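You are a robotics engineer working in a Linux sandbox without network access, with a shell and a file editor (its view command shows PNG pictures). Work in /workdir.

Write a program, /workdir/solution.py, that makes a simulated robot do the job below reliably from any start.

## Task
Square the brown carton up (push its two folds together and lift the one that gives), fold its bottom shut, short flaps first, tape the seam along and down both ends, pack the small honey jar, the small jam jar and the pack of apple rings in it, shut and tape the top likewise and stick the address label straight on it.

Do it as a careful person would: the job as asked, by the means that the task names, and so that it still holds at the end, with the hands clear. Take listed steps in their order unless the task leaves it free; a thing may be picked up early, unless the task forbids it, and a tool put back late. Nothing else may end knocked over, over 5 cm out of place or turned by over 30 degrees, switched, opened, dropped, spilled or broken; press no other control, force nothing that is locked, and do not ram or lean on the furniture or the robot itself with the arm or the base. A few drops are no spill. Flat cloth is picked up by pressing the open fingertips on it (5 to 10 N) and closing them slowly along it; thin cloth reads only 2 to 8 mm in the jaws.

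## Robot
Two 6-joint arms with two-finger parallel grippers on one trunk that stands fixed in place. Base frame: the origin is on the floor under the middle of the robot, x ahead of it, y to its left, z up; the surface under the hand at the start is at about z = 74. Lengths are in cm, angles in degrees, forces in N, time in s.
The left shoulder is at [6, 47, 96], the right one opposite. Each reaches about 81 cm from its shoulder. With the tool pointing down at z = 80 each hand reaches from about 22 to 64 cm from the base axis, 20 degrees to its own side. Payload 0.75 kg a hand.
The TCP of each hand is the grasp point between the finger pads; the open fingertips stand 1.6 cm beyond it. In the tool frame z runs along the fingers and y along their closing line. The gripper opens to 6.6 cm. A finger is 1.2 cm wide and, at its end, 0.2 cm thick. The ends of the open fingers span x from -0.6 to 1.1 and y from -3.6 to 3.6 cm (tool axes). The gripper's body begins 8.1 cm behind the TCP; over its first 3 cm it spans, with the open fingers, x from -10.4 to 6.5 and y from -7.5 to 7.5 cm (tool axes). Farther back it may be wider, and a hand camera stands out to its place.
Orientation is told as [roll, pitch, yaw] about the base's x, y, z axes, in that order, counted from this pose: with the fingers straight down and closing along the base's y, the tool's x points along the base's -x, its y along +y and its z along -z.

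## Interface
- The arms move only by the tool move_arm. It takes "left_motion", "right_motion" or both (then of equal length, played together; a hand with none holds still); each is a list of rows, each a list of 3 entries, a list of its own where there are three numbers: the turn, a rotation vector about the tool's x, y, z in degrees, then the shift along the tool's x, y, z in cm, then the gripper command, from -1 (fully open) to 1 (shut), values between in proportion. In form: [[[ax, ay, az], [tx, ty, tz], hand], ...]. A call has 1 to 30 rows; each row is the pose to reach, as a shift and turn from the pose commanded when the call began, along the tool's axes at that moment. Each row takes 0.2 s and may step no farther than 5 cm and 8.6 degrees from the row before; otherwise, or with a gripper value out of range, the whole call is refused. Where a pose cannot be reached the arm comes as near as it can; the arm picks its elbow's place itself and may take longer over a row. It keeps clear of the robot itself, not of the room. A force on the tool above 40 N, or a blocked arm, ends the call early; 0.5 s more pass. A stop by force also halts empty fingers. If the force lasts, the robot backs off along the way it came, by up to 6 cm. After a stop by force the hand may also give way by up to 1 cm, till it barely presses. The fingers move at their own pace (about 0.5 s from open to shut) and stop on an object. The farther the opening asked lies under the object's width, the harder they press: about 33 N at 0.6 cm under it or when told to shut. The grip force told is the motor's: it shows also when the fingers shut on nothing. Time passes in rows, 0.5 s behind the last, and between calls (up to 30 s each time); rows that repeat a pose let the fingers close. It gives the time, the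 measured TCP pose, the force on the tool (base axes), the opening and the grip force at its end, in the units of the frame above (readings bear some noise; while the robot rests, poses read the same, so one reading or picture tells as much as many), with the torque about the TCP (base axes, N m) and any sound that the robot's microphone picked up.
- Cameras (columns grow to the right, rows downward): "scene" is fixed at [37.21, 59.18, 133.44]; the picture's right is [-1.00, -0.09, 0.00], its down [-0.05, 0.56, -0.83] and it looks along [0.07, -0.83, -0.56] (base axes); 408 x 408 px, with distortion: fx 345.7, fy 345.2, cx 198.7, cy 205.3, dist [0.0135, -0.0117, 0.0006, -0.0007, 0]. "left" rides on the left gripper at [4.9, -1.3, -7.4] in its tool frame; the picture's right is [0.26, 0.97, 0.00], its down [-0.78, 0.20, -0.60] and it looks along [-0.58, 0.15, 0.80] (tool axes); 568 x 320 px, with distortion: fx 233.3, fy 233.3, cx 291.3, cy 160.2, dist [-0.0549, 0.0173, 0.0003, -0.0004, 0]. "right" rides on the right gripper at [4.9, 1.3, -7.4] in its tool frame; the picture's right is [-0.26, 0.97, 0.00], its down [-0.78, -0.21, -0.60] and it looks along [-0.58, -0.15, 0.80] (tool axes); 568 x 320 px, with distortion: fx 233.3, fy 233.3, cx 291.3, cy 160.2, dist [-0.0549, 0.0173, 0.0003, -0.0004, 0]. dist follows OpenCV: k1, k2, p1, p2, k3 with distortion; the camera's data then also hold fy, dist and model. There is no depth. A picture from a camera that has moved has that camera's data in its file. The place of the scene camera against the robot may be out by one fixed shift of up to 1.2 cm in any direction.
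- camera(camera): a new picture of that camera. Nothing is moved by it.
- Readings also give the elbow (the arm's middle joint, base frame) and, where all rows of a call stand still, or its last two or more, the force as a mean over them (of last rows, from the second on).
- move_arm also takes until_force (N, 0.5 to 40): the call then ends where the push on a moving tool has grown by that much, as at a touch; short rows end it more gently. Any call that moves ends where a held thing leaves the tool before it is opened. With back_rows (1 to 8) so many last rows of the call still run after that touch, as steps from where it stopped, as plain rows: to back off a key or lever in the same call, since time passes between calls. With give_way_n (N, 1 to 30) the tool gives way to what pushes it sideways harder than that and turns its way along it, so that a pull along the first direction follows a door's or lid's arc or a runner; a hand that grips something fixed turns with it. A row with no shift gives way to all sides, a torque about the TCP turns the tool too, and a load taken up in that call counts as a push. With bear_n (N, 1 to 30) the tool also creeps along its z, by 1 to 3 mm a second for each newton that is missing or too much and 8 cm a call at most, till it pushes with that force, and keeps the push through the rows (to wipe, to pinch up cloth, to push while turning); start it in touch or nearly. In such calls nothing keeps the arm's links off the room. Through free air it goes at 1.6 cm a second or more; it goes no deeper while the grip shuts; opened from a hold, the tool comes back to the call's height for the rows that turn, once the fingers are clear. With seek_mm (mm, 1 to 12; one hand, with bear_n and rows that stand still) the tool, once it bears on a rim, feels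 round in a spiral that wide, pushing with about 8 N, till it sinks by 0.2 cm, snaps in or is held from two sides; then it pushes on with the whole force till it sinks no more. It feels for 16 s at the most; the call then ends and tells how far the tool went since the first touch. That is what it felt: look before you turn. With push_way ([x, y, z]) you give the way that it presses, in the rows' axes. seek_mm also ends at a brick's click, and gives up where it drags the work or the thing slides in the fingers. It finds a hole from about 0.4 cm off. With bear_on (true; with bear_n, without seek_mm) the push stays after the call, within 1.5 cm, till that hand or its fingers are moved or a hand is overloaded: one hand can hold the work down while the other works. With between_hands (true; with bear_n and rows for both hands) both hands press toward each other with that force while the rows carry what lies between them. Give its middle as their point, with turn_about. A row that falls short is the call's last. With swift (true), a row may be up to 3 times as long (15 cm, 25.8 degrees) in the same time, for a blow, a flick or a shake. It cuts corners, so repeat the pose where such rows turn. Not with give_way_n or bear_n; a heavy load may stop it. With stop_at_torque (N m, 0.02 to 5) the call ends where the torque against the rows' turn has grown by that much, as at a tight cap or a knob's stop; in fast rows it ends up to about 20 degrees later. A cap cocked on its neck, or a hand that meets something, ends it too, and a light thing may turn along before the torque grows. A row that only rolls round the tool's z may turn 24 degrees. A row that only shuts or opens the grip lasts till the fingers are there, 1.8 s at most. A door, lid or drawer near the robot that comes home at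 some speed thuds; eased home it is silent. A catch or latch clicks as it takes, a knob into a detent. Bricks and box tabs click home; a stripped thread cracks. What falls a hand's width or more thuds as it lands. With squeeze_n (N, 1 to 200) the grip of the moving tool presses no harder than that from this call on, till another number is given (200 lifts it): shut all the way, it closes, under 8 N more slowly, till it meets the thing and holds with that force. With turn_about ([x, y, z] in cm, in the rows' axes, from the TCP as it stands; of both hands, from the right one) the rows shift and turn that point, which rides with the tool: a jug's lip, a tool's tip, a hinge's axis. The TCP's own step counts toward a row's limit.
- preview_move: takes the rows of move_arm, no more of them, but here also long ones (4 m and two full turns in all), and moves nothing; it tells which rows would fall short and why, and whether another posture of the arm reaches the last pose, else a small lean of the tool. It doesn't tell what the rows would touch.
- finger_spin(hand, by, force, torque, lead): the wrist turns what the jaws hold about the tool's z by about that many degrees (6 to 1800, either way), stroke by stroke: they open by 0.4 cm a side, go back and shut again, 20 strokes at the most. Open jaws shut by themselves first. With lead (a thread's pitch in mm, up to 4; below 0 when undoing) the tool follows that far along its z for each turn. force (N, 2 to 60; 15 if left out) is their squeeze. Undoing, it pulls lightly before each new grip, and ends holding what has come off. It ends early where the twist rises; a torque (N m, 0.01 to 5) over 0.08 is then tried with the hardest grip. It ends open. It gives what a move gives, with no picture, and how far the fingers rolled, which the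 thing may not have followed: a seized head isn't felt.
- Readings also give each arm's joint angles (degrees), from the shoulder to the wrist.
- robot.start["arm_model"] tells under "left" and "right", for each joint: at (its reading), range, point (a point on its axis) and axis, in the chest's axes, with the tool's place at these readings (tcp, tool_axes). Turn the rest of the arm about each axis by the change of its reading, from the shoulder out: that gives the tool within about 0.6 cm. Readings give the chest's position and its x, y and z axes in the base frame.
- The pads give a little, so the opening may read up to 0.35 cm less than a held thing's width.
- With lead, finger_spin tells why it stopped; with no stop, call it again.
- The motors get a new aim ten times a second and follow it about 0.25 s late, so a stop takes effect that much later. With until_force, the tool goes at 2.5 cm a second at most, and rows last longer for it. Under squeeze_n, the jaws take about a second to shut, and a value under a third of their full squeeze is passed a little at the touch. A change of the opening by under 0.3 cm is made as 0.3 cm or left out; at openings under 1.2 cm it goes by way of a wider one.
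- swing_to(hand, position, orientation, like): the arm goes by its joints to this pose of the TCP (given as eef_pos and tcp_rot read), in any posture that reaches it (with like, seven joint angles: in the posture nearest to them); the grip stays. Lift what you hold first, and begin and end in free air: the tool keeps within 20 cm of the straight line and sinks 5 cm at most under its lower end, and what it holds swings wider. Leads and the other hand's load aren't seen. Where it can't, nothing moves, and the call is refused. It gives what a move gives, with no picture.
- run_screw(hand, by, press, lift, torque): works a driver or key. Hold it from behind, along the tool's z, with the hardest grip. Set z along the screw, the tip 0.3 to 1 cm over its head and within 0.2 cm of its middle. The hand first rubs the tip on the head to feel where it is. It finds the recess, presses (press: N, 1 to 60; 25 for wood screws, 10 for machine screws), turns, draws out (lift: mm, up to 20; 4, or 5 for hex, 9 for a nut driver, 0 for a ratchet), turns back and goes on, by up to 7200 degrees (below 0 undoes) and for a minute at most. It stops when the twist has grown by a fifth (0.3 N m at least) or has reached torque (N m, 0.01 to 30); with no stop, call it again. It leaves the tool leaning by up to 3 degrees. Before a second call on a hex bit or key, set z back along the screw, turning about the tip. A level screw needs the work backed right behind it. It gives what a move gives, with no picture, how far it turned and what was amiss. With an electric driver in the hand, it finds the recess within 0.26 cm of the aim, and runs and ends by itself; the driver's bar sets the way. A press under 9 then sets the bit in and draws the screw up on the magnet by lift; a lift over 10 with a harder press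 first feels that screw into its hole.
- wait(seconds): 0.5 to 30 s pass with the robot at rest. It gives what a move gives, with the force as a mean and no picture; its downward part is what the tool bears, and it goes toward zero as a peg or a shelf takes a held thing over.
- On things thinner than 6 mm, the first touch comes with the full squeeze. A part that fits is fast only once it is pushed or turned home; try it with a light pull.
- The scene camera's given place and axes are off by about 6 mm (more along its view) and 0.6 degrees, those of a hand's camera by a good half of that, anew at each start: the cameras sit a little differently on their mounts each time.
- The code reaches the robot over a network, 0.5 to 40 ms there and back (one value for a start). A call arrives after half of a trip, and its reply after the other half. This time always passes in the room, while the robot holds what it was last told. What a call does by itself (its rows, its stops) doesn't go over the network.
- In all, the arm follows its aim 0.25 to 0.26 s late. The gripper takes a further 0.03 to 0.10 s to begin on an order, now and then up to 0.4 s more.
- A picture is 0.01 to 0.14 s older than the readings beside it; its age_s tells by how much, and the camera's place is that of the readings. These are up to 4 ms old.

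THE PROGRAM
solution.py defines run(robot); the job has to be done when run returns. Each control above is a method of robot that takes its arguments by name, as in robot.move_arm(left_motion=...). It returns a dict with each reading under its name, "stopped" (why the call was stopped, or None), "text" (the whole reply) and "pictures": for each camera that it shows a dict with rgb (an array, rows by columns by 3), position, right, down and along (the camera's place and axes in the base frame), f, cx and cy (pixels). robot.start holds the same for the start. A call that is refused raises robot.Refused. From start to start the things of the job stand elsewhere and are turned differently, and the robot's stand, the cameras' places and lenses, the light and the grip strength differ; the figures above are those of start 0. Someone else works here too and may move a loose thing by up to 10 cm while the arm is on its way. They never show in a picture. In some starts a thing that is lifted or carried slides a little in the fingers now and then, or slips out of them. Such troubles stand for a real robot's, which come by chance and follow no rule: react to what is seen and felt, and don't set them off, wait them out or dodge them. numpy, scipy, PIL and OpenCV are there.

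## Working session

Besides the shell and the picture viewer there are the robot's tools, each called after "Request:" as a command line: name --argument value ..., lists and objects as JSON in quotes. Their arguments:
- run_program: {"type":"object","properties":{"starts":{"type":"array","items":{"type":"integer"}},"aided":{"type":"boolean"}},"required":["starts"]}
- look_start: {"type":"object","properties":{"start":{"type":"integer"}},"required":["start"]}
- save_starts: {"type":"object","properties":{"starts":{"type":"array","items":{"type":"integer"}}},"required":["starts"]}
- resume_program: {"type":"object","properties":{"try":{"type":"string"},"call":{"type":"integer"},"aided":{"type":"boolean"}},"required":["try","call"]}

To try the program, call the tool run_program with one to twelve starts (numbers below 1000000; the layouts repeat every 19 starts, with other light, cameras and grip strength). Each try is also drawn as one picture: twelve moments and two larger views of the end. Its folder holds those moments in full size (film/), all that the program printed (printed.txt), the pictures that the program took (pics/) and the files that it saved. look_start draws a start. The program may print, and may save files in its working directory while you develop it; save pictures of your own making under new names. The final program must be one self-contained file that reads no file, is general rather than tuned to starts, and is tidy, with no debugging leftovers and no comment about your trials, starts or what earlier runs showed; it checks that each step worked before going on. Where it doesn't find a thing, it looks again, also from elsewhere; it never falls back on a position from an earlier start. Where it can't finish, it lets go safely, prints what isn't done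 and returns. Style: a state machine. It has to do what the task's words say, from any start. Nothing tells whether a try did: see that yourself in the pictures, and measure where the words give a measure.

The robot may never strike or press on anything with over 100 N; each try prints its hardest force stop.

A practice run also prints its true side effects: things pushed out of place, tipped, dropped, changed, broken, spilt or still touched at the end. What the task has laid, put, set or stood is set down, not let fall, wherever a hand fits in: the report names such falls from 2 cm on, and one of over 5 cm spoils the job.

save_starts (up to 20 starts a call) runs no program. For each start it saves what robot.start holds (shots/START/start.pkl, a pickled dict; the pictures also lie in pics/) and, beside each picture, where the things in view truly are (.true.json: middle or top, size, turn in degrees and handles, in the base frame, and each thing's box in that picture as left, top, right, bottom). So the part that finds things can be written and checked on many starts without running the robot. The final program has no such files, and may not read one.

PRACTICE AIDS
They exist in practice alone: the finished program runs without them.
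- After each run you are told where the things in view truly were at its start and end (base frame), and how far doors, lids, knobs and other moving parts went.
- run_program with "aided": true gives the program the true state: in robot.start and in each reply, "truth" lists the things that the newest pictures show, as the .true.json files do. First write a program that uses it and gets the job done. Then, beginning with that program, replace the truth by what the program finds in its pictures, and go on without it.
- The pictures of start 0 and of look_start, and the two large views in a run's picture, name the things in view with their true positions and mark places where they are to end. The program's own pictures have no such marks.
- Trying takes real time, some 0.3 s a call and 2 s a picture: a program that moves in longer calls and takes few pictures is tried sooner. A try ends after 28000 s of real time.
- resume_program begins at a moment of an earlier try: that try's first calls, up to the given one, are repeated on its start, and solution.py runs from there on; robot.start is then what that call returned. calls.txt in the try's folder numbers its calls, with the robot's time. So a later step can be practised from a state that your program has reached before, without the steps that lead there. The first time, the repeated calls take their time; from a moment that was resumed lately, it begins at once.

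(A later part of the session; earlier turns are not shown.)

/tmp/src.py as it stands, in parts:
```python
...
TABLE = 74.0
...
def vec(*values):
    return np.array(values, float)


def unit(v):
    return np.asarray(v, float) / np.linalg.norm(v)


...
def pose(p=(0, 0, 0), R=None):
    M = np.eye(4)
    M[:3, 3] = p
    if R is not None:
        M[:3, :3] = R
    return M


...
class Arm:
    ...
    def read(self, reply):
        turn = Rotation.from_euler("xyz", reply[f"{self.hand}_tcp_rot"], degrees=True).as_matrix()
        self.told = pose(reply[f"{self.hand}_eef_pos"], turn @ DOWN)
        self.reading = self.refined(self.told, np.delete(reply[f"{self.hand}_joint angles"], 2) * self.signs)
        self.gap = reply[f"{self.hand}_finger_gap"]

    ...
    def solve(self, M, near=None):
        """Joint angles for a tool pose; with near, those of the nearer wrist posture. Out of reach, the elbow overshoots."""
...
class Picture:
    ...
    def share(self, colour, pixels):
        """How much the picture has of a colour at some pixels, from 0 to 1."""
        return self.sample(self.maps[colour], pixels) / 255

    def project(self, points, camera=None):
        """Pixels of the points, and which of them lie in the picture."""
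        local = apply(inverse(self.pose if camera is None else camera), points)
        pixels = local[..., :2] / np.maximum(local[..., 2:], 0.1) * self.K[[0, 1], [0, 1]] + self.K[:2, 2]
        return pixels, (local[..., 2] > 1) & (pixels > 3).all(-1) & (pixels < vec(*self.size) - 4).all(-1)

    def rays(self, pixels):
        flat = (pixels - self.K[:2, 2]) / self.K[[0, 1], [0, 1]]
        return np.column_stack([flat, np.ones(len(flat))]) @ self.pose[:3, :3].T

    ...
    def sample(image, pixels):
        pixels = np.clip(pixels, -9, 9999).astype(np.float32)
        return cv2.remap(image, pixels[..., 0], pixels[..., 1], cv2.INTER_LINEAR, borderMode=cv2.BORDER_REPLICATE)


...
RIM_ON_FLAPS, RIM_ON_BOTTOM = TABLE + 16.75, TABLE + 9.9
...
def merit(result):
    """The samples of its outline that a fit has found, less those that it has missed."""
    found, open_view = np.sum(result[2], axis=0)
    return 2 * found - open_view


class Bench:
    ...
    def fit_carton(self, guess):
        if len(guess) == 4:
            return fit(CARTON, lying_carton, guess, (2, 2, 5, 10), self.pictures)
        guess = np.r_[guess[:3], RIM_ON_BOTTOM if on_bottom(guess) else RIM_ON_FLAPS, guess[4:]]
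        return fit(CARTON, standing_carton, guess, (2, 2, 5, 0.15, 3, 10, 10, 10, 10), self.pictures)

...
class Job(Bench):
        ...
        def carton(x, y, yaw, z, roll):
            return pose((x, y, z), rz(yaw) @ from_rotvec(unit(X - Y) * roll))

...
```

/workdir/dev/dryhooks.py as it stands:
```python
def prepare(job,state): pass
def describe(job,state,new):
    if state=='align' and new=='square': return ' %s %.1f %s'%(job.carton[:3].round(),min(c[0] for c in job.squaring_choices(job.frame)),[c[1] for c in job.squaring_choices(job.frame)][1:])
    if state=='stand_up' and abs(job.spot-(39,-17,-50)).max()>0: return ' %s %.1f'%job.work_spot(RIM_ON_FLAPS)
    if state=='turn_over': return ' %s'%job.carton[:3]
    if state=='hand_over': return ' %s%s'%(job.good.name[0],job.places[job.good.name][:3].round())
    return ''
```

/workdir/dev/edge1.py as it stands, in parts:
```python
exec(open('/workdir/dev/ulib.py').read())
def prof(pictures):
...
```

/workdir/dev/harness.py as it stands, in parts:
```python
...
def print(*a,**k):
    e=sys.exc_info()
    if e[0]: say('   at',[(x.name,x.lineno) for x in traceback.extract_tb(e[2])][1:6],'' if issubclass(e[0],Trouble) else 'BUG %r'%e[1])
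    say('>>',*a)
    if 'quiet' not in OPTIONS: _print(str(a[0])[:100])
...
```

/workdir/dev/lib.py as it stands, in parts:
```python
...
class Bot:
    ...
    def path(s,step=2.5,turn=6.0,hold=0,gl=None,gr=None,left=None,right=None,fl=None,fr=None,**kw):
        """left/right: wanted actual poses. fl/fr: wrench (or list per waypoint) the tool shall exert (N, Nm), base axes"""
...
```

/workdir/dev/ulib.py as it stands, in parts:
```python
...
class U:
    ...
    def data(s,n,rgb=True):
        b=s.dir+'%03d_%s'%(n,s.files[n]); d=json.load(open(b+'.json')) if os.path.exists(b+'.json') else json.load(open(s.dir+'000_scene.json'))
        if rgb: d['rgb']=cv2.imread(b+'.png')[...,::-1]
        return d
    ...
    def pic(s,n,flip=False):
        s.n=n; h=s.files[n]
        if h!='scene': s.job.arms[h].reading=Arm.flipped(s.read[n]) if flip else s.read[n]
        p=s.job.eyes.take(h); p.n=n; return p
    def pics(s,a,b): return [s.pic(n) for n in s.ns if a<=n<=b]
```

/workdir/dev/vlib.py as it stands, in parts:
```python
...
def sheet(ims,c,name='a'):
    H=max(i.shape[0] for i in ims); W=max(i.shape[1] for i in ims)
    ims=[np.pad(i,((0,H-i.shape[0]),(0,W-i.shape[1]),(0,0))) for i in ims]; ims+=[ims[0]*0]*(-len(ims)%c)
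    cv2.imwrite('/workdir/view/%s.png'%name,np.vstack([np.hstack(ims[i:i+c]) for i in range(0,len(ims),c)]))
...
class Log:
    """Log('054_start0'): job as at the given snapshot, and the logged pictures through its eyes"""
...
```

View /workdir/view/a.png

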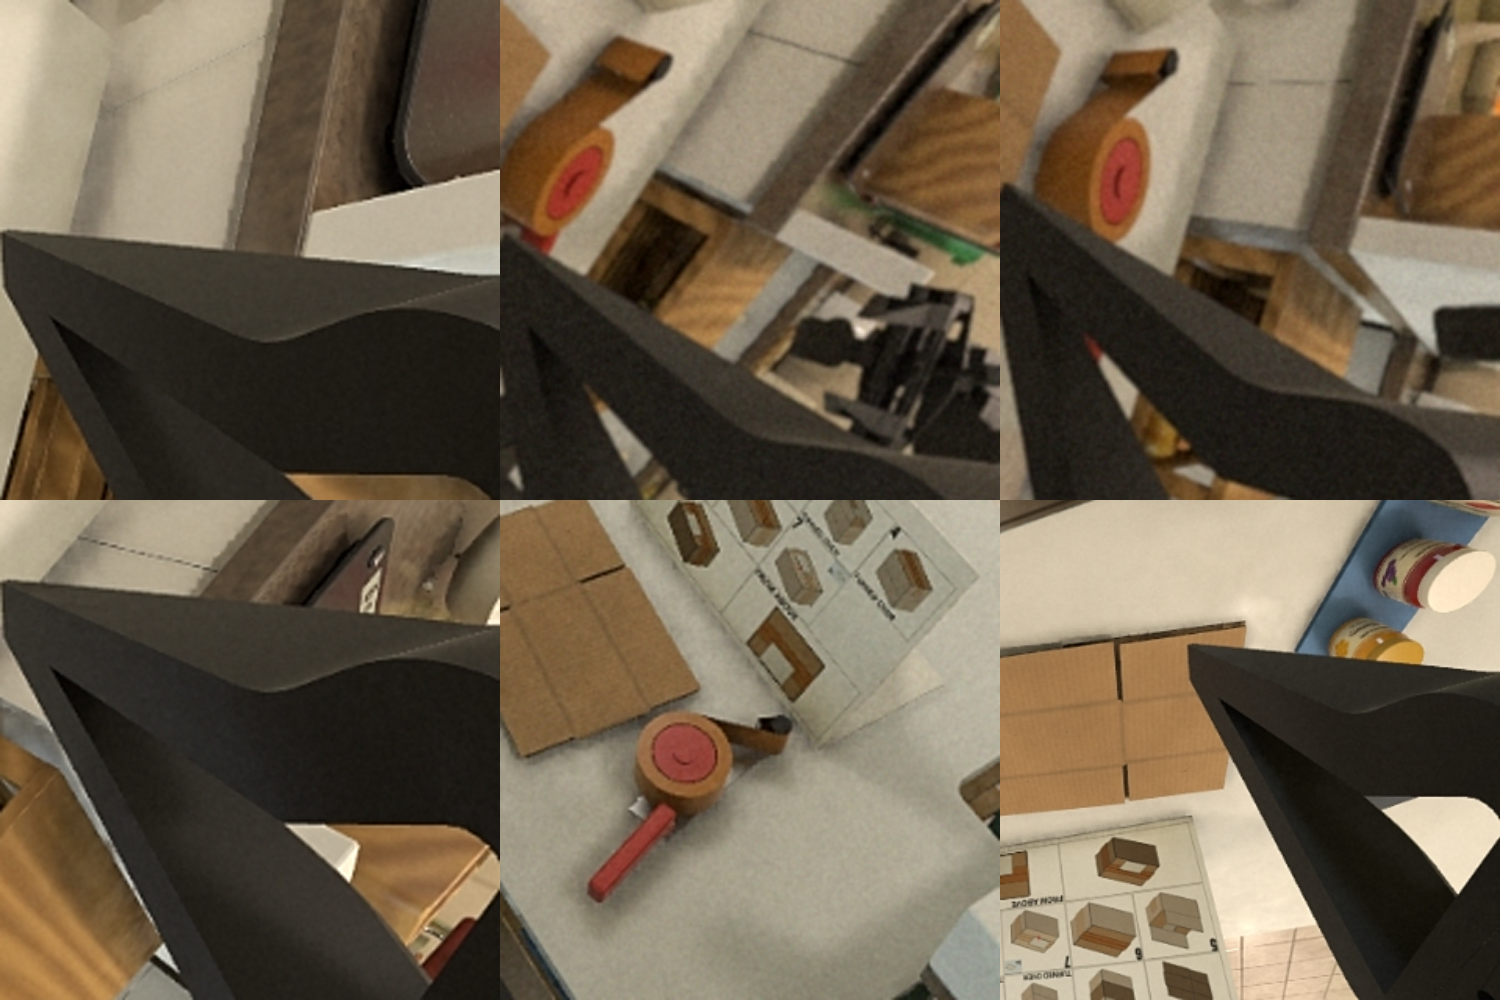

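```bash
cd /workdir; cat > /tmp/d410c.py <<'E'
exec(open('/workdir/dev/ulib.py').read())
u=U('086_start410'); job=u.job
def und(p,px):
    d=u.data(p.n,False); return cv2.undistortPoints(np.array([[px]],float),p.K,np.array(d['dist']),P=p.K)[0]
def tri(obs):
    A=np.zeros((3,3)); b=np.zeros(3); R=[]
    for n,px in obs:
        p=u.pic(n); r=unit(p.rays(und(p,px))[0]); Q=np.eye(3)-np.outer(r,r); A+=Q; b+=Q@p.pose[:3,3]; R.append((Q,p.pose[:3,3]))
    x=np.linalg.solve(A,b); return x,[round(np.linalg.norm(Q@(x-o)),1) for Q,o in R]
c=lambda x,y,y0:(368+x*.4,y0+y*.4)
print('panel foot',tri([(89,c(312,212,0)),(42,c(297,210,40)),(38,c(358,217,60))]))
print('panel top',tri([(42,c(432,275,40)),(109,c(358,345,60))]))
ims=[]
for r in sys.argv[1:]:
    u=U(r); P=[u.pic(n) for n in u.ns[1:32]]
    xs,ys=np.arange(10,90,0.4),np.arange(-100,-30,0.4)
    G=np.stack(np.broadcast_arrays(xs[:,None],ys[None],TABLE),-1).astype(float); st=[]
    for p in P:
        px,seen=p.project(G); v=p.sample(p.rgb,px)/p.white*200; d=p.share('dark',px)
        v[~seen|(d>0.5)]=np.nan; st.append(v)
    m=np.nan_to_num(np.nanmedian(st,0)).clip(0,255).astype('uint8')[::-1,::-1,::-1].copy()
    for x in (30,50,70): m[len(xs)-1-int((x-10)*2.5),::6]=(0,0,255)
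    for y in (-60,-70,-80): m[::6,len(ys)-1-int((y+100)*2.5)]=(255,0,0)
    cv2.putText(m,r[9:]+' L%d'%(int(r[9:])%19),(3,14),0,.45,(0,0,255),1); ims.append(m)
sheet(ims,6)
E
python3 /tmp/d410c.py 086_start4{00,01,02,03,04,05,06,07,08,09,10,11} 083_start30{0,1,2,3,4}
```

```text
panel foot (array([ 55.75, -66.94,  90.63]), [np.float64(0.3), np.float64(0.1), np.float64(0.1)])
panel top (array([ 55.55, -66.65, 104.3 ]), [np.float64(0.2), np.float64(0.2)])
```

View /workdir/view/a.png

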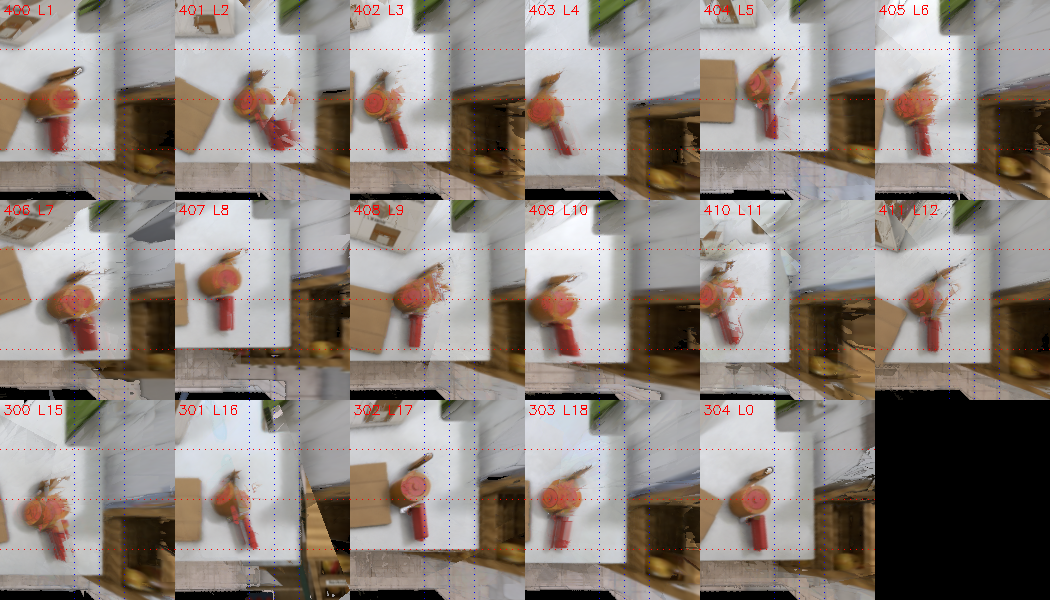

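```bash
cd /workdir
cat dev/dry2.py; cat dev/dryall.sh; cat > /tmp/d410d.py <<'E'
exec(open('/workdir/dev/ulib.py').read())
u=U('086_start410'); job=u.job
print([(n,u.files[n][0]) for n in u.ns if n>180])
job.carton=vec(40,-18,-54,RIM_ON_FLAPS,90,0,0,0,0)
ns=[n for n in u.ns if n>200 and u.files[n]=='scene']
for n in ns:
    grp=[n]+[m for m in (n+2,n+4) if m in u.files and u.files[m]!='scene']
    job.pictures=[u.pic(m) for m in grp]
    best=None
    for fl in ([0,0,0,0],[55,0,0,0],[0,0,55,0],[55,55,0,0],[55,0,55,0],[0,55,0,55],[84,46,84,0],[84,84,46,0],[84,84,46,46],[46,46,84,84],[90]*4):
        r=job.fit_carton(np.r_[job.carton[:5],fl])
        if best is None or merit(r)>merit(best): best=r
    print(grp,best[0],best[2].sum(0))
E
python3 /tmp/d410d.py
```

```text
"""dry2.py LAYOUTS [stop=STATE] [v=1]: kinematic dry run with perfect perception; prints least room/margins per state"""
exec(open('/workdir/dev/vlib.py').read())
import traceback
LAY=pickle.load(open('/workdir/dev/layouts.pkl','rb')); O=dict(a.split('=') for a in sys.argv[2:])
ST0=pickle.load(open('/workdir/shots/0/start.pkl','rb'))
Arm.STIFFNESS=Arm.STIFFNESS*1e6
class Fake:
    class Refused(Exception): pass
    def __init__(s):
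        s.start=ST0; s.st={k:v for k,v in ST0.items() if k!='pictures'}; s.k={h:Arm(h,ST0) for h in HANDS}; s.q={h:a.q for h,a in s.k.items()}; s.cmd={h:a.told for h,a in s.k.items()}; s.n=0; s.reset(); s.job=None
    def reset(s): s.worst={}
    def note(s,k,v):
        if v<s.worst.get(k,(99,))[0]:
            fr=sys._getframe(1); w=''
            while fr:
                if fr.f_code.co_name==s.state: w=fr.f_lineno
                fr=fr.f_back
            s.worst[k]=v,w
    def rep(s): s.n+=1; return dict(s.st,text='heard: rip',stopped=None)
    def put(s,h,q):
        a=s.k[h]; s.q[h]=q; M=a.forward(q); s.st[h+'_eef_pos']=M[:3,3]; s.st[h+'_tcp_rot']=Rotation.from_matrix(M[:3,:3]@DOWN).as_euler('xyz',degrees=True); s.st[h+'_joint angles']=np.insert(q*a.signs,2,0)
        s.note('lim'+h[0],a.margin(q)); s.note('q5'+h[0],abs(q[4]))
        if s.job.places: s.note('room'+h[0],clearance(a.body(q,s.job.arms[h].jaws),s.job.solids(s.without())))
        o=HANDS[h=='left']; P,Q=a.body(q)[::2],s.k[o].body(s.q[o])[::2]; s.note('hands',np.linalg.norm(P[:,None]-Q,axis=2).min())
    def without(s): return {'take_gun':[GUN],'tape':[GUN],'return_gun':[GUN],'hand_over':GOODS,'put_in':GOODS,'take_label':[FEEDER]}.get(s.state,())
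    def move_arm(s,left_motion=None,right_motion=None,**k):
        ms={h:m for h,m in(('left',left_motion),('right',right_motion)) if m}; C=dict(s.cmd)
        for i in range(len(next(iter(ms.values())))):
            for h,m in ms.items():
                s.cmd[h]=M=C[h]@pose(m[i][1],from_rotvec(m[i][0])); q=s.k[h].solve(M,s.q[h])
                if q[2]<14: s.note('unreach'+h[0],-1); continue
                s.note('jump'+h[0],40-abs(q-s.q[h]).max()); s.put(h,q-Arm.SAG); s.st[h+'_finger_gap']=3.3*(1-m[i][2])
        return s.rep()
    def swing_to(s,hand,position,orientation,like):
        s.cmd[hand]=M=pose(position,Rotation.from_euler('xyz',orientation,degrees=True).as_matrix()@DOWN); q0=s.q[hand]; q=s.k[hand].solve(M,np.delete(like,2)*s.k[hand].signs)
        for x in np.linspace(q0,q,6)[1:]:
            w=s.worst.get('q5'+hand[0]); s.put(hand,x); s.worst.pop('q5'+hand[0],0)
            if w: s.worst['q5'+hand[0]]=w
        return s.rep()
    def wait(s,seconds): return s.rep()
class Dry(Job):
    def look(s): return []
    def find_carton(s): s.carton=np.array(s.carton,float); s.before=s.carton.copy()
    def tape_seen(s): return np.ones(14)
    def see_label(s): return np.eye(4)
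    def check_label(s): s.labelled=True; return "assess"
    def step(s,state): s.visits[state]+=1; assert s.visits[state]<60; return getattr(s,state)()
    def close_look(s,thing,hand): return np.eye(4)
    def check_grip(s,*a): pass
    def miss(s,hand): return np.zeros(3)
    def find_things(s,*a): pass
    def see_gun(s): pass
    def confirm_carton(s,*a): pass
    def gone(s,t): return False
    def shot(s): pass
exec(open('/workdir/dev/dryhooks.py').read())
_reach=Arm.reach
def reach(s,M,near):
    q=_reach(s,M,near); f.note('eas'+s.hand[0],-distance(s.forward(q),M)[1]); return q
Arm.reach=reach
for st in (range(19) if sys.argv[1]=='all' else map(int,sys.argv[1].split(','))):
    f=Fake(); job=f.job=Dry(f); f.state='park'; job.choose_perches(Picture('scene',ST0['pictures']['scene'])); job.park(*HANDS)
    job.places={k:np.array(v) for k,v in LAY[st]['places'].items()}; job.carton=np.r_[LAY[st]['flat'],2]; job.gun_home=job.places[GUN.name]; job.eyes.take=lambda eye:None; state='assess'; t0=time.time(); out=[]
    if 'goto' in O: state=O['goto']; prepare(job,state)
    try:
        while state not in('done',O.get('stop')):
            f.state=state; f.reset(); t1=time.time(); new=job.step(state)
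            bad=['%s %.1f@%s'%(k,*v) for k,v in f.worst.items() if v[0]<{'eas':-4,'lim':-1,'q5':10,'roo':-0.1,'han':.8,'jum':15,'unr':0}[k[:3] if k[:2]!='q5' else 'q5']]
            info=describe(job,state,new)
            if bad or info or 'v' in O: out.append('%s%s%s%s'%(state,info,' [%s]'%', '.join(bad) if bad else '',' %.0fs'%(time.time()-t1) if time.time()-t1>8 else ''))
            state=new
    except Exception as e: out.append('FAIL %s %r %s'%(state,e,[x.lineno for x in traceback.extract_tb(e.__traceback__)][2:]))
    print(st,' | '.join(out),'n=%d'%f.n,flush=True)
cd /workdir; python3 dev/dry2.py 0,1,2,3,4,5,6,7,8,9 "$@" > /tmp/o1 & python3 dev/dry2.py 10,11,12,13,14,15,16,17,18 "$@" > /tmp/o2; wait; cat /tmp/o1 /tmp/o2 | sed -e 's/\. \+/ /g' -e 's/\[ \+/[/g' -e 's/\.\]/]/g'
[(188, 's'), (190, 's'), (195, 's'), (205, 's'), (207, 'l'), (209, 'r'), (214, 's'), (216, 'l'), (230, 's'), (232, 'l'), (234, 'r'), (238, 's'), (240, 'l'), (252, 's'), (254, 'l'), (256, 'r'), (259, 's'), (261, 'l'), (273, 's'), (275, 'l'), (277, 'r'), (281, 's'), (283, 'l'), (298, 's'), (300, 'l'), (302, 'r'), (305, 's'), (307, 'l'), (318, 's'), (320, 'l'), (322, 'r'), (325, 's'), (327, 'r'), (331, 's'), (333, 'r'), (335, 's'), (337, 'r'), (347, 's'), (349, 'r')]
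[205, 207, 209] [ 43.82 -16.13 -71.19  90.75  90.72  85.91  90.    86.5   90.  ] [179 383]
[214, 216] [ 43.79 -16.2  -70.15  90.71  90.33  86.6   90.    86.45  90.  ] [111 243]
[230, 232, 234] [ 38.58 -16.48 -50.4   90.74  95.88   2.41   1.42   4.85   2.9 ] [377 424]
[238, 240] [ 38.56 -16.45 -50.39  90.71  96.44   1.84   1.     4.09   3.61] [183 248]
[252, 254, 256] [ 38.13 -16.18 -53.21  90.74  92.4    0.11   4.75   4.79   3.1 ] [365 399]
[259, 261] [ 38.1  -16.21 -52.96  90.66  92.6   -1.56  57.66   4.83  55.  ] [196 246]
[273, 275, 277] [ 39.66 -18.14 -56.52  90.66  92.21  -1.73  57.87   1.84  60.89] [324 368]
[281, 283] [ 39.62 -18.18 -56.13  90.64  92.34  -2.21  58.26  -0.3   54.25] [210 253]
[298, 300, 302] [ 40.24 -19.4  -57.96  90.77  90.61  92.83  90.    93.19  89.94] [289 341]
[305, 307] [ 40.22 -19.45 -57.62  90.73  90.36  48.59  47.3   85.98  84.  ] [193 255]
[318, 320, 322] [ 40.35 -19.3  -57.91  90.75  89.9   84.59  84.    50.5   54.28] [293 351]
[325, 327] [ 40.44 -19.36 -58.1   90.76  88.92  84.58  84.    48.31  16.51] [197 203]
[331, 333] [ 40.43 -19.41 -58.03  90.72  89.09  91.59  90.    90.75  90.  ] [192 192]
[335, 337] [ 40.49 -19.39 -57.77  90.75  89.21  90.39  90.    90.    90.  ] [121 133]
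[347, 349] [ 40.51 -19.44 -57.29  90.74  89.14  84.42  84.    46.    16.6 ] [107  94]
```

```bash
cd /workdir; cat > dev/edge1.py <<'E'
exec(open('/workdir/dev/ulib.py').read())
def prof(pictures,lines,inward):
    steps=[]
    for picture in pictures:
        pixels,seen=picture.project(np.array([lines+way*inward for way in (0.6,-0.6,-4)]))
        blue=np.log([picture.sample(picture.rgb,px)[...,2]+5 for px in pixels])
        steps.append((np.clip(blue[0]-blue[1:].max(0),-.2,.2)*seen.all(0),seen.all(0)&(picture.share('dark',pixels[0])<.5)))
    a,b=np.array(steps).transpose(1,0,2,3)
    return (a*b).sum((0,1))/(b.sum((0,1))+10)
for r in sys.argv[1:]:
    if os.path.exists('/workdir/runs/%s/log.pkl'%r):
        l=Log(r,'take_stock',0); P=l.pics('survey')[1:]
    else:
        u=U(r); P=[u.pic(n) for n in u.ns[1:21]]
    out=''
    xs=np.arange(16,38,.25); ys=np.arange(-95,-58,.25)
    for vs,lines,inward in ((xs,np.stack(np.broadcast_arrays(xs,np.arange(-50,26,2.)[:,None],TABLE),-1),X),(ys,np.stack(np.broadcast_arrays(np.arange(32,48,.5)[:,None],ys,TABLE),-1),Y)):
        s=prof(P,lines,inward); i=s.argmax(); o=s[abs(vs-vs[i])>1.5].max(); out+=' | %.2f  %.3f  %.3f'%(vs[i],s[i],o)
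    print(r,'L%d'%(int(r.split('start')[1])%19),out,flush=True)
E
python3 dev/edge1.py 086_start4{00,01,02,03,04,05,06,07,08,09,10,11} 083_start3{00,01,02,03,04,05} > /tmp/o1 & python3 dev/edge1.py 083_start3{06,07,08,09,10,11} 084_start{312,313,314,316,29,17} 074_start{33,51,24,26,27} 076_start{201,203,204} > /tmp/o2; wait; cat /tmp/o1 /tmp/o2; cat dev/dryhooks.py | head -30
```

```text
086_start400 L1  | 25.00  0.179  0.066 | -77.25  0.183  0.180
086_start401 L2  | 25.00  0.145  0.051 | -86.75  0.176  0.162
086_start402 L3  | 24.75  0.153  0.069 | -70.75  0.170  0.158
086_start403 L4  | 19.50  0.159  0.050 | -71.50  0.187  0.104
086_start404 L5  | 29.50  0.176  0.070 | -81.75  0.181  0.179
086_start405 L6  | 24.75  0.149  0.060 | -71.25  0.188  0.176
086_start406 L7  | 25.75  0.178  0.103 | -81.50  0.183  0.172
086_start407 L8  | 30.75  0.160  0.096 | -75.50  0.171  0.148
086_start408 L9  | 25.50  0.158  0.144 | -86.75  0.186  0.182
086_start409 L10  | 25.00  0.150  0.082 | -71.25  0.187  0.179
086_start410 L11  | 25.00  0.155  0.038 | -66.75  0.180  0.162
086_start411 L12  | 24.75  0.142  0.111 | -76.00  0.184  0.176
083_start300 L15  | 20.00  0.132  0.090 | -71.50  0.176  0.099
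083_start301 L16  | 25.25  0.160  0.040 | -80.50  0.188  0.152
083_start302 L17  | 30.25  0.191  0.065 | -81.25  0.191  0.169
083_start303 L18  | 25.00  0.167  0.118 | -72.00  0.183  0.178
083_start304 L0  | 25.50  0.173  0.107 | -76.50  0.185  0.167
083_start305 L1  | 25.00  0.181  0.061 | -75.50  0.173  0.137
083_start306 L2  | 25.00  0.175  0.032 | -87.25  0.185  0.171
083_start307 L3  | 25.00  0.145  0.082 | -70.25  0.171  0.165
083_start308 L4  | 20.25  0.182  0.027 | -71.75  0.189  0.070
083_start309 L5  | 29.75  0.184  0.082 | -81.00  0.172  0.153
083_start310 L6  | 24.25  0.147  0.009 | -72.50  0.191  0.184
083_start311 L7  | 25.50  0.144  0.095 | -81.00  0.177  0.175
084_start312 L8  | 30.50  0.164  0.081 | -77.00  0.185  0.182
084_start313 L9  | 25.25  0.170  0.108 | -85.50  0.190  0.189
084_start314 L10  | 24.75  0.162  0.088 | -71.50  0.188  0.138
084_start316 L12  | 24.75  0.127  0.119 | -76.00  0.190  0.180
084_start29 L10  | 24.75  0.161  0.064 | -72.25  0.172  0.150
084_start17 L17  | 30.25  0.180  0.073 | -81.25  0.156  0.136
074_start33 L14  | 25.25  0.134  0.062 | -76.25  0.174  0.139
074_start51 L13  | 24.50  0.167  0.055 | -71.25  0.184  0.173
074_start24 L5  | 29.50  0.182  0.072 | -89.25  0.188  0.188
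074_start26 L7  | 25.25  0.164  0.122 | -81.50  0.183  0.156
074_start27 L8  | 30.75  0.174  0.099 | -76.50  0.191  0.182
076_start201 L11  | 24.50  0.178  0.040 | -73.75  0.169  0.167
076_start203 L13  | 24.50  0.169  0.082 | -71.00  0.181  0.162
076_start204 L14  | 25.00  0.149  0.049 | -76.75  0.169  0.155
def prepare(job,state): pass
def describe(job,state,new):
    if state=='align' and new=='square': return ' %s %.1f %s'%(job.carton[:3].round(),min(c[0] for c in job.squaring_choices(job.frame)),[c[1] for c in job.squaring_choices(job.frame)][1:])
    if state=='stand_up' and abs(job.spot-(39,-17,-50)).max()>0: return ' %s %.1f'%job.work_spot(RIM_ON_FLAPS)
    if state=='turn_over': return ' %s'%job.carton[:3]
    if state=='hand_over': return ' %s%s'%(job.good.name[0],job.places[job.good.name][:3].round())
    return ''
```

```bash
cd /workdir; python3 - <<'E'
s=open('dev/edge1.py').read()
a=s.index("def prof"); b=s.index("for r in sys.argv")
s=s[:a]+'''def prof(pictures,lines,inward):
    total,count=0,10
    for picture in pictures:
        pixels,seen=picture.project(np.array([lines+way*inward for way in (0.6,3,-0.6)]))
        inner,_,outer=np.log([picture.sample(picture.rgb,px)[...,2]+5 for px in pixels])
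        shown=seen.all(0)&(picture.share('dark',pixels[0])<.5)
        total+=(shown*np.clip((inner-outer)/.25,-1,1)*picture.share('pale',pixels[0])*picture.share('pale',pixels[1])).sum(0); count+=shown.sum(0)
    return total/count
'''+s[b:]
open('dev/edge1.py','w').write(s)
E
python3 dev/edge1.py 086_start4{00,01,02,03,04,05,06,07,08,09,10,11} 083_start3{00,01,02,03,04,05} > /tmp/o1 & python3 dev/edge1.py 083_start3{06,07,08,09,10,11} 084_start{312,313,314,316,29,17} 074_start{33,51,24,26,27} 076_start{201,203,204} > /tmp/o2; wait; cat /tmp/o1 /tmp/o2 | cut -c10- | paste - - 
```

```text
400 L1  | 25.00  0.840  0.246 | -76.25  0.905  0.239	401 L2  | 25.00  0.706  0.282 | -86.50  0.882  0.340
402 L3  | 24.75  0.784  0.256 | -70.25  0.861  0.257	403 L4  | 19.50  0.774  0.256 | -71.25  0.927  0.226
404 L5  | 29.50  0.847  0.328 | -81.50  0.892  0.174	405 L6  | 24.75  0.719  0.272 | -70.75  0.936  0.158
406 L7  | 25.50  0.882  0.430 | -81.50  0.889  0.258	407 L8  | 30.75  0.767  0.444 | -75.50  0.851  0.342
408 L9  | 25.25  0.800  0.564 | -86.00  0.916  0.167	409 L10  | 25.00  0.718  0.345 | -71.50  0.930  0.128
410 L11  | 24.75  0.780  0.147 | -66.25  0.881  0.210	411 L12  | 24.75  0.659  0.292 | -76.25  0.921  0.182
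300 L15  | 20.00  0.682  0.391 | -71.50  0.875  0.303	301 L16  | 25.00  0.767  0.195 | -80.25  0.932  0.226
302 L17  | 30.00  0.906  0.281 | -81.00  0.949  0.130	303 L18  | 24.75  0.806  0.526 | -70.75  0.919  0.123
304 L0  | 25.25  0.806  0.435 | -76.00  0.918  0.161	305 L1  | 24.75  0.878  0.217 | -75.50  0.852  0.090
306 L2  | 25.00  0.845  0.214 | -86.25  0.906  0.393	307 L3  | 25.00  0.759  0.330 | -70.00  0.849  0.123
308 L4  | 20.00  0.887  0.135 | -71.25  0.940  0.143	309 L5  | 29.75  0.880  0.341 | -81.25  0.859  0.205
310 L6  | 24.00  0.717  0.130 | -71.50  0.952  0.177	311 L7  | 25.50  0.800  0.429 | -81.00  0.850  0.302
312 L8  | 30.50  0.770  0.406 | -75.75  0.912  0.230	313 L9  | 25.00  0.810  0.446 | -85.75  0.951  0.167
314 L10  | 24.75  0.773  0.438 | -71.50  0.911  0.243	316 L12  | 24.75  0.655  0.442 | -76.25  0.950  0.218
29 L10  | 24.75  0.754  0.301 | -71.25  0.858  0.275	17 L17  | 29.75  0.887  0.321 | -81.25  0.767  0.192
33 L14  | 25.25  0.741  0.336 | -76.00  0.852  0.167	51 L13  | 24.50  0.767  0.257 | -70.75  0.903  0.188
24 L5  | 29.25  0.841  0.312 | -81.00  0.919  0.198	26 L7  | 25.50  0.817  0.505 | -81.50  0.798  0.370
27 L8  | 30.75  0.826  0.414 | -76.00  0.955  0.142	201 L11  | 24.75  0.857  0.202 | -66.00  0.870  0.066
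203 L13  | 24.25  0.728  0.344 | -70.75  0.903  0.065	204 L14  | 25.50  0.814  0.226 | -76.00  0.828  0.142
```

```bash
cd /workdir; sed -n 1,30p dev/src/a_geometry.py; sed -n 125,149p dev/src/a_geometry.py; cat dev/ed.py; grep -n "def restore" -A14 dev/harness.py dev/report.py | head -40; grep -n "def carton_solid" -A14 dev/src/d_things.py; grep -n "WHOLE_TABLE =" dev/src/*.py
```

```text
"""Square up a carton, tape its bottom, pack it, tape its top and label it.

Lengths are in cm, angles in degrees and forces in N; poses are 4x4 matrices in the base frame.
The carton's frame has u along the seam, w across it and z up.
"""
import collections
import contextlib
import functools
import itertools
import re

import cv2
import numpy as np
from scipy.optimize import least_squares
from scipy.spatial.transform import Rotation

X, Y, Z = np.eye(3)
TABLE = 74.0
TABLE_EDGE = 27.0  # the table begins at this x or nearer
HANDS = ("left", "right")


# ---------------------------------------------------------------- geometry

def vec(*values):
    return np.array(values, float)


def unit(v):
    return np.asarray(v, float) / np.linalg.norm(v)
    x = unit(x - z * np.dot(x, z))
    return np.column_stack([x, np.cross(z, x), z])


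def grid(xs, ys, zs):
    return np.array(np.meshgrid(xs, ys, zs), float).reshape(3, -1).T


def best_of(candidates, cost, rooms, enough):
    """The candidate that leaves most room, counted up to enough, for the least cost; and that room.

    rooms(candidate) yields the room that is left in each respect.
    """
    best, best_room, best_value = None, -99.0, -np.inf
    for candidate in sorted(candidates, key=cost):
        room, price = enough, cost(candidate)
        if room - price <= best_value:
            break
        for value in rooms(candidate):
            room = min(room, value)
            if room - price <= best_value:
                break
        else:
            best, best_room, best_value = candidate, room, room - price
    return best, best_room
def sub(f,a,b):
    import glob
    p=glob.glob('/workdir/dev/src/'+f+'*')[0]; s=open(p).read(); assert s.count(a)==1,(f,a[:60],s.count(a)); open(p,'w').write(s.replace(a,b))
def method(f,name,new):
    """replace a method/function by name"""
    import glob,re
    p=glob.glob('/workdir/dev/src/'+f+'*')[0]; s=open(p).read()
    m=re.search(r'^( *)def %s\(.*?(?=\n\n+(?:\1(?:def |@|# -)|[A-Za-z#@])|\Z)'%name,s,re.S|re.M); assert m,name
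    open(p,'w').write(s[:m.start()]+new.strip('\n')+s[m.end():])
dev/report.py:17:def restore(job,snap):
dev/report.py-18-    vars(job).update(snap['job']); vars(job.eyes).update(snap['eyes'])
dev/report.py-19-    if 'visits' in snap: job.visits.update(snap['visits']); job.good=next((t for t in GOODS if t.name==snap['good']),None); job.holds={h:Hold(*v[:3]) for h,v in snap['holds'].items()}
dev/report.py-20-    else: job.carton=job.before=job.flat if job.box is None else job.box
dev/report.py-21-    for h,a in job.arms.items(): vars(a).update(snap['arms'][h])
dev/report.py-22-def box_line(job,tr):
dev/report.py-23-    if job.lying:
dev/report.py-24-        B,th,_=true_box(job,tr)
dev/report.py-25-        if B is None: return ''
dev/report.py-26-        c=B[:3,3]-B[:3,0]*(7*cos(th)-7); t=vec(c[0],c[1],heading(B[:3,0]),th); e=job.carton-t
dev/report.py-27-        return ' true%s%s'%(f1(t),' ERR%s'%f1(e) if np.any(abs(e)>(.5,.5,1.5,3)) else '')
dev/report.py-28-    t=true_standing(job,tr,job.carton[2])
dev/report.py-29-    if t is None: return ''
dev/report.py-30-    t,tilt=t; e=job.carton-t
dev/report.py-31-    return ' true%s%s%s%s'%(f1(t[:3]),f0(t[4:]),' TILT%.0f'%tilt if tilt>3 else '',' ERR%s%s'%(f1(e[:4]),f0(e[4:])) if np.any(abs(e)>(.5,.5,1.5,.6,3,12,12,12,12)) else '')
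68:def carton_solid(places):
69-    """A block around the whole carton."""
70-    points = apply(inverse(places[0]), carton_points(places))
71-    return places[0] @ pose((points.min(0) + points.max(0)) / 2), np.ptp(points, axis=0) / 2, 0
72-
73-
74-class Thing:
75-    """A rigid thing on the table. Its place is x, y, yaw and the height of its foot."""
76-
77-    def __init__(self, name, parts, solids, yaws, zone, quality, foot=TABLE, lie=np.eye(4)):
78-        self.name, self.parts, self.shapes, self.yaws, self.zone, self.foot = name, parts, solids, yaws, zone, foot
79-        self.quality = quality  # that a find must have to be believed
80-        self.lie = lie  # how it is turned over
81-
82-    def model(self, place):
dev/src/d_things.py:102:LEFT_ZONE, RIGHT_ZONE, WHOLE_TABLE = ((25, 66), (-10, 32)), ((33, 64), (-60, -28)), ((22, 74), (-78, 42))
```

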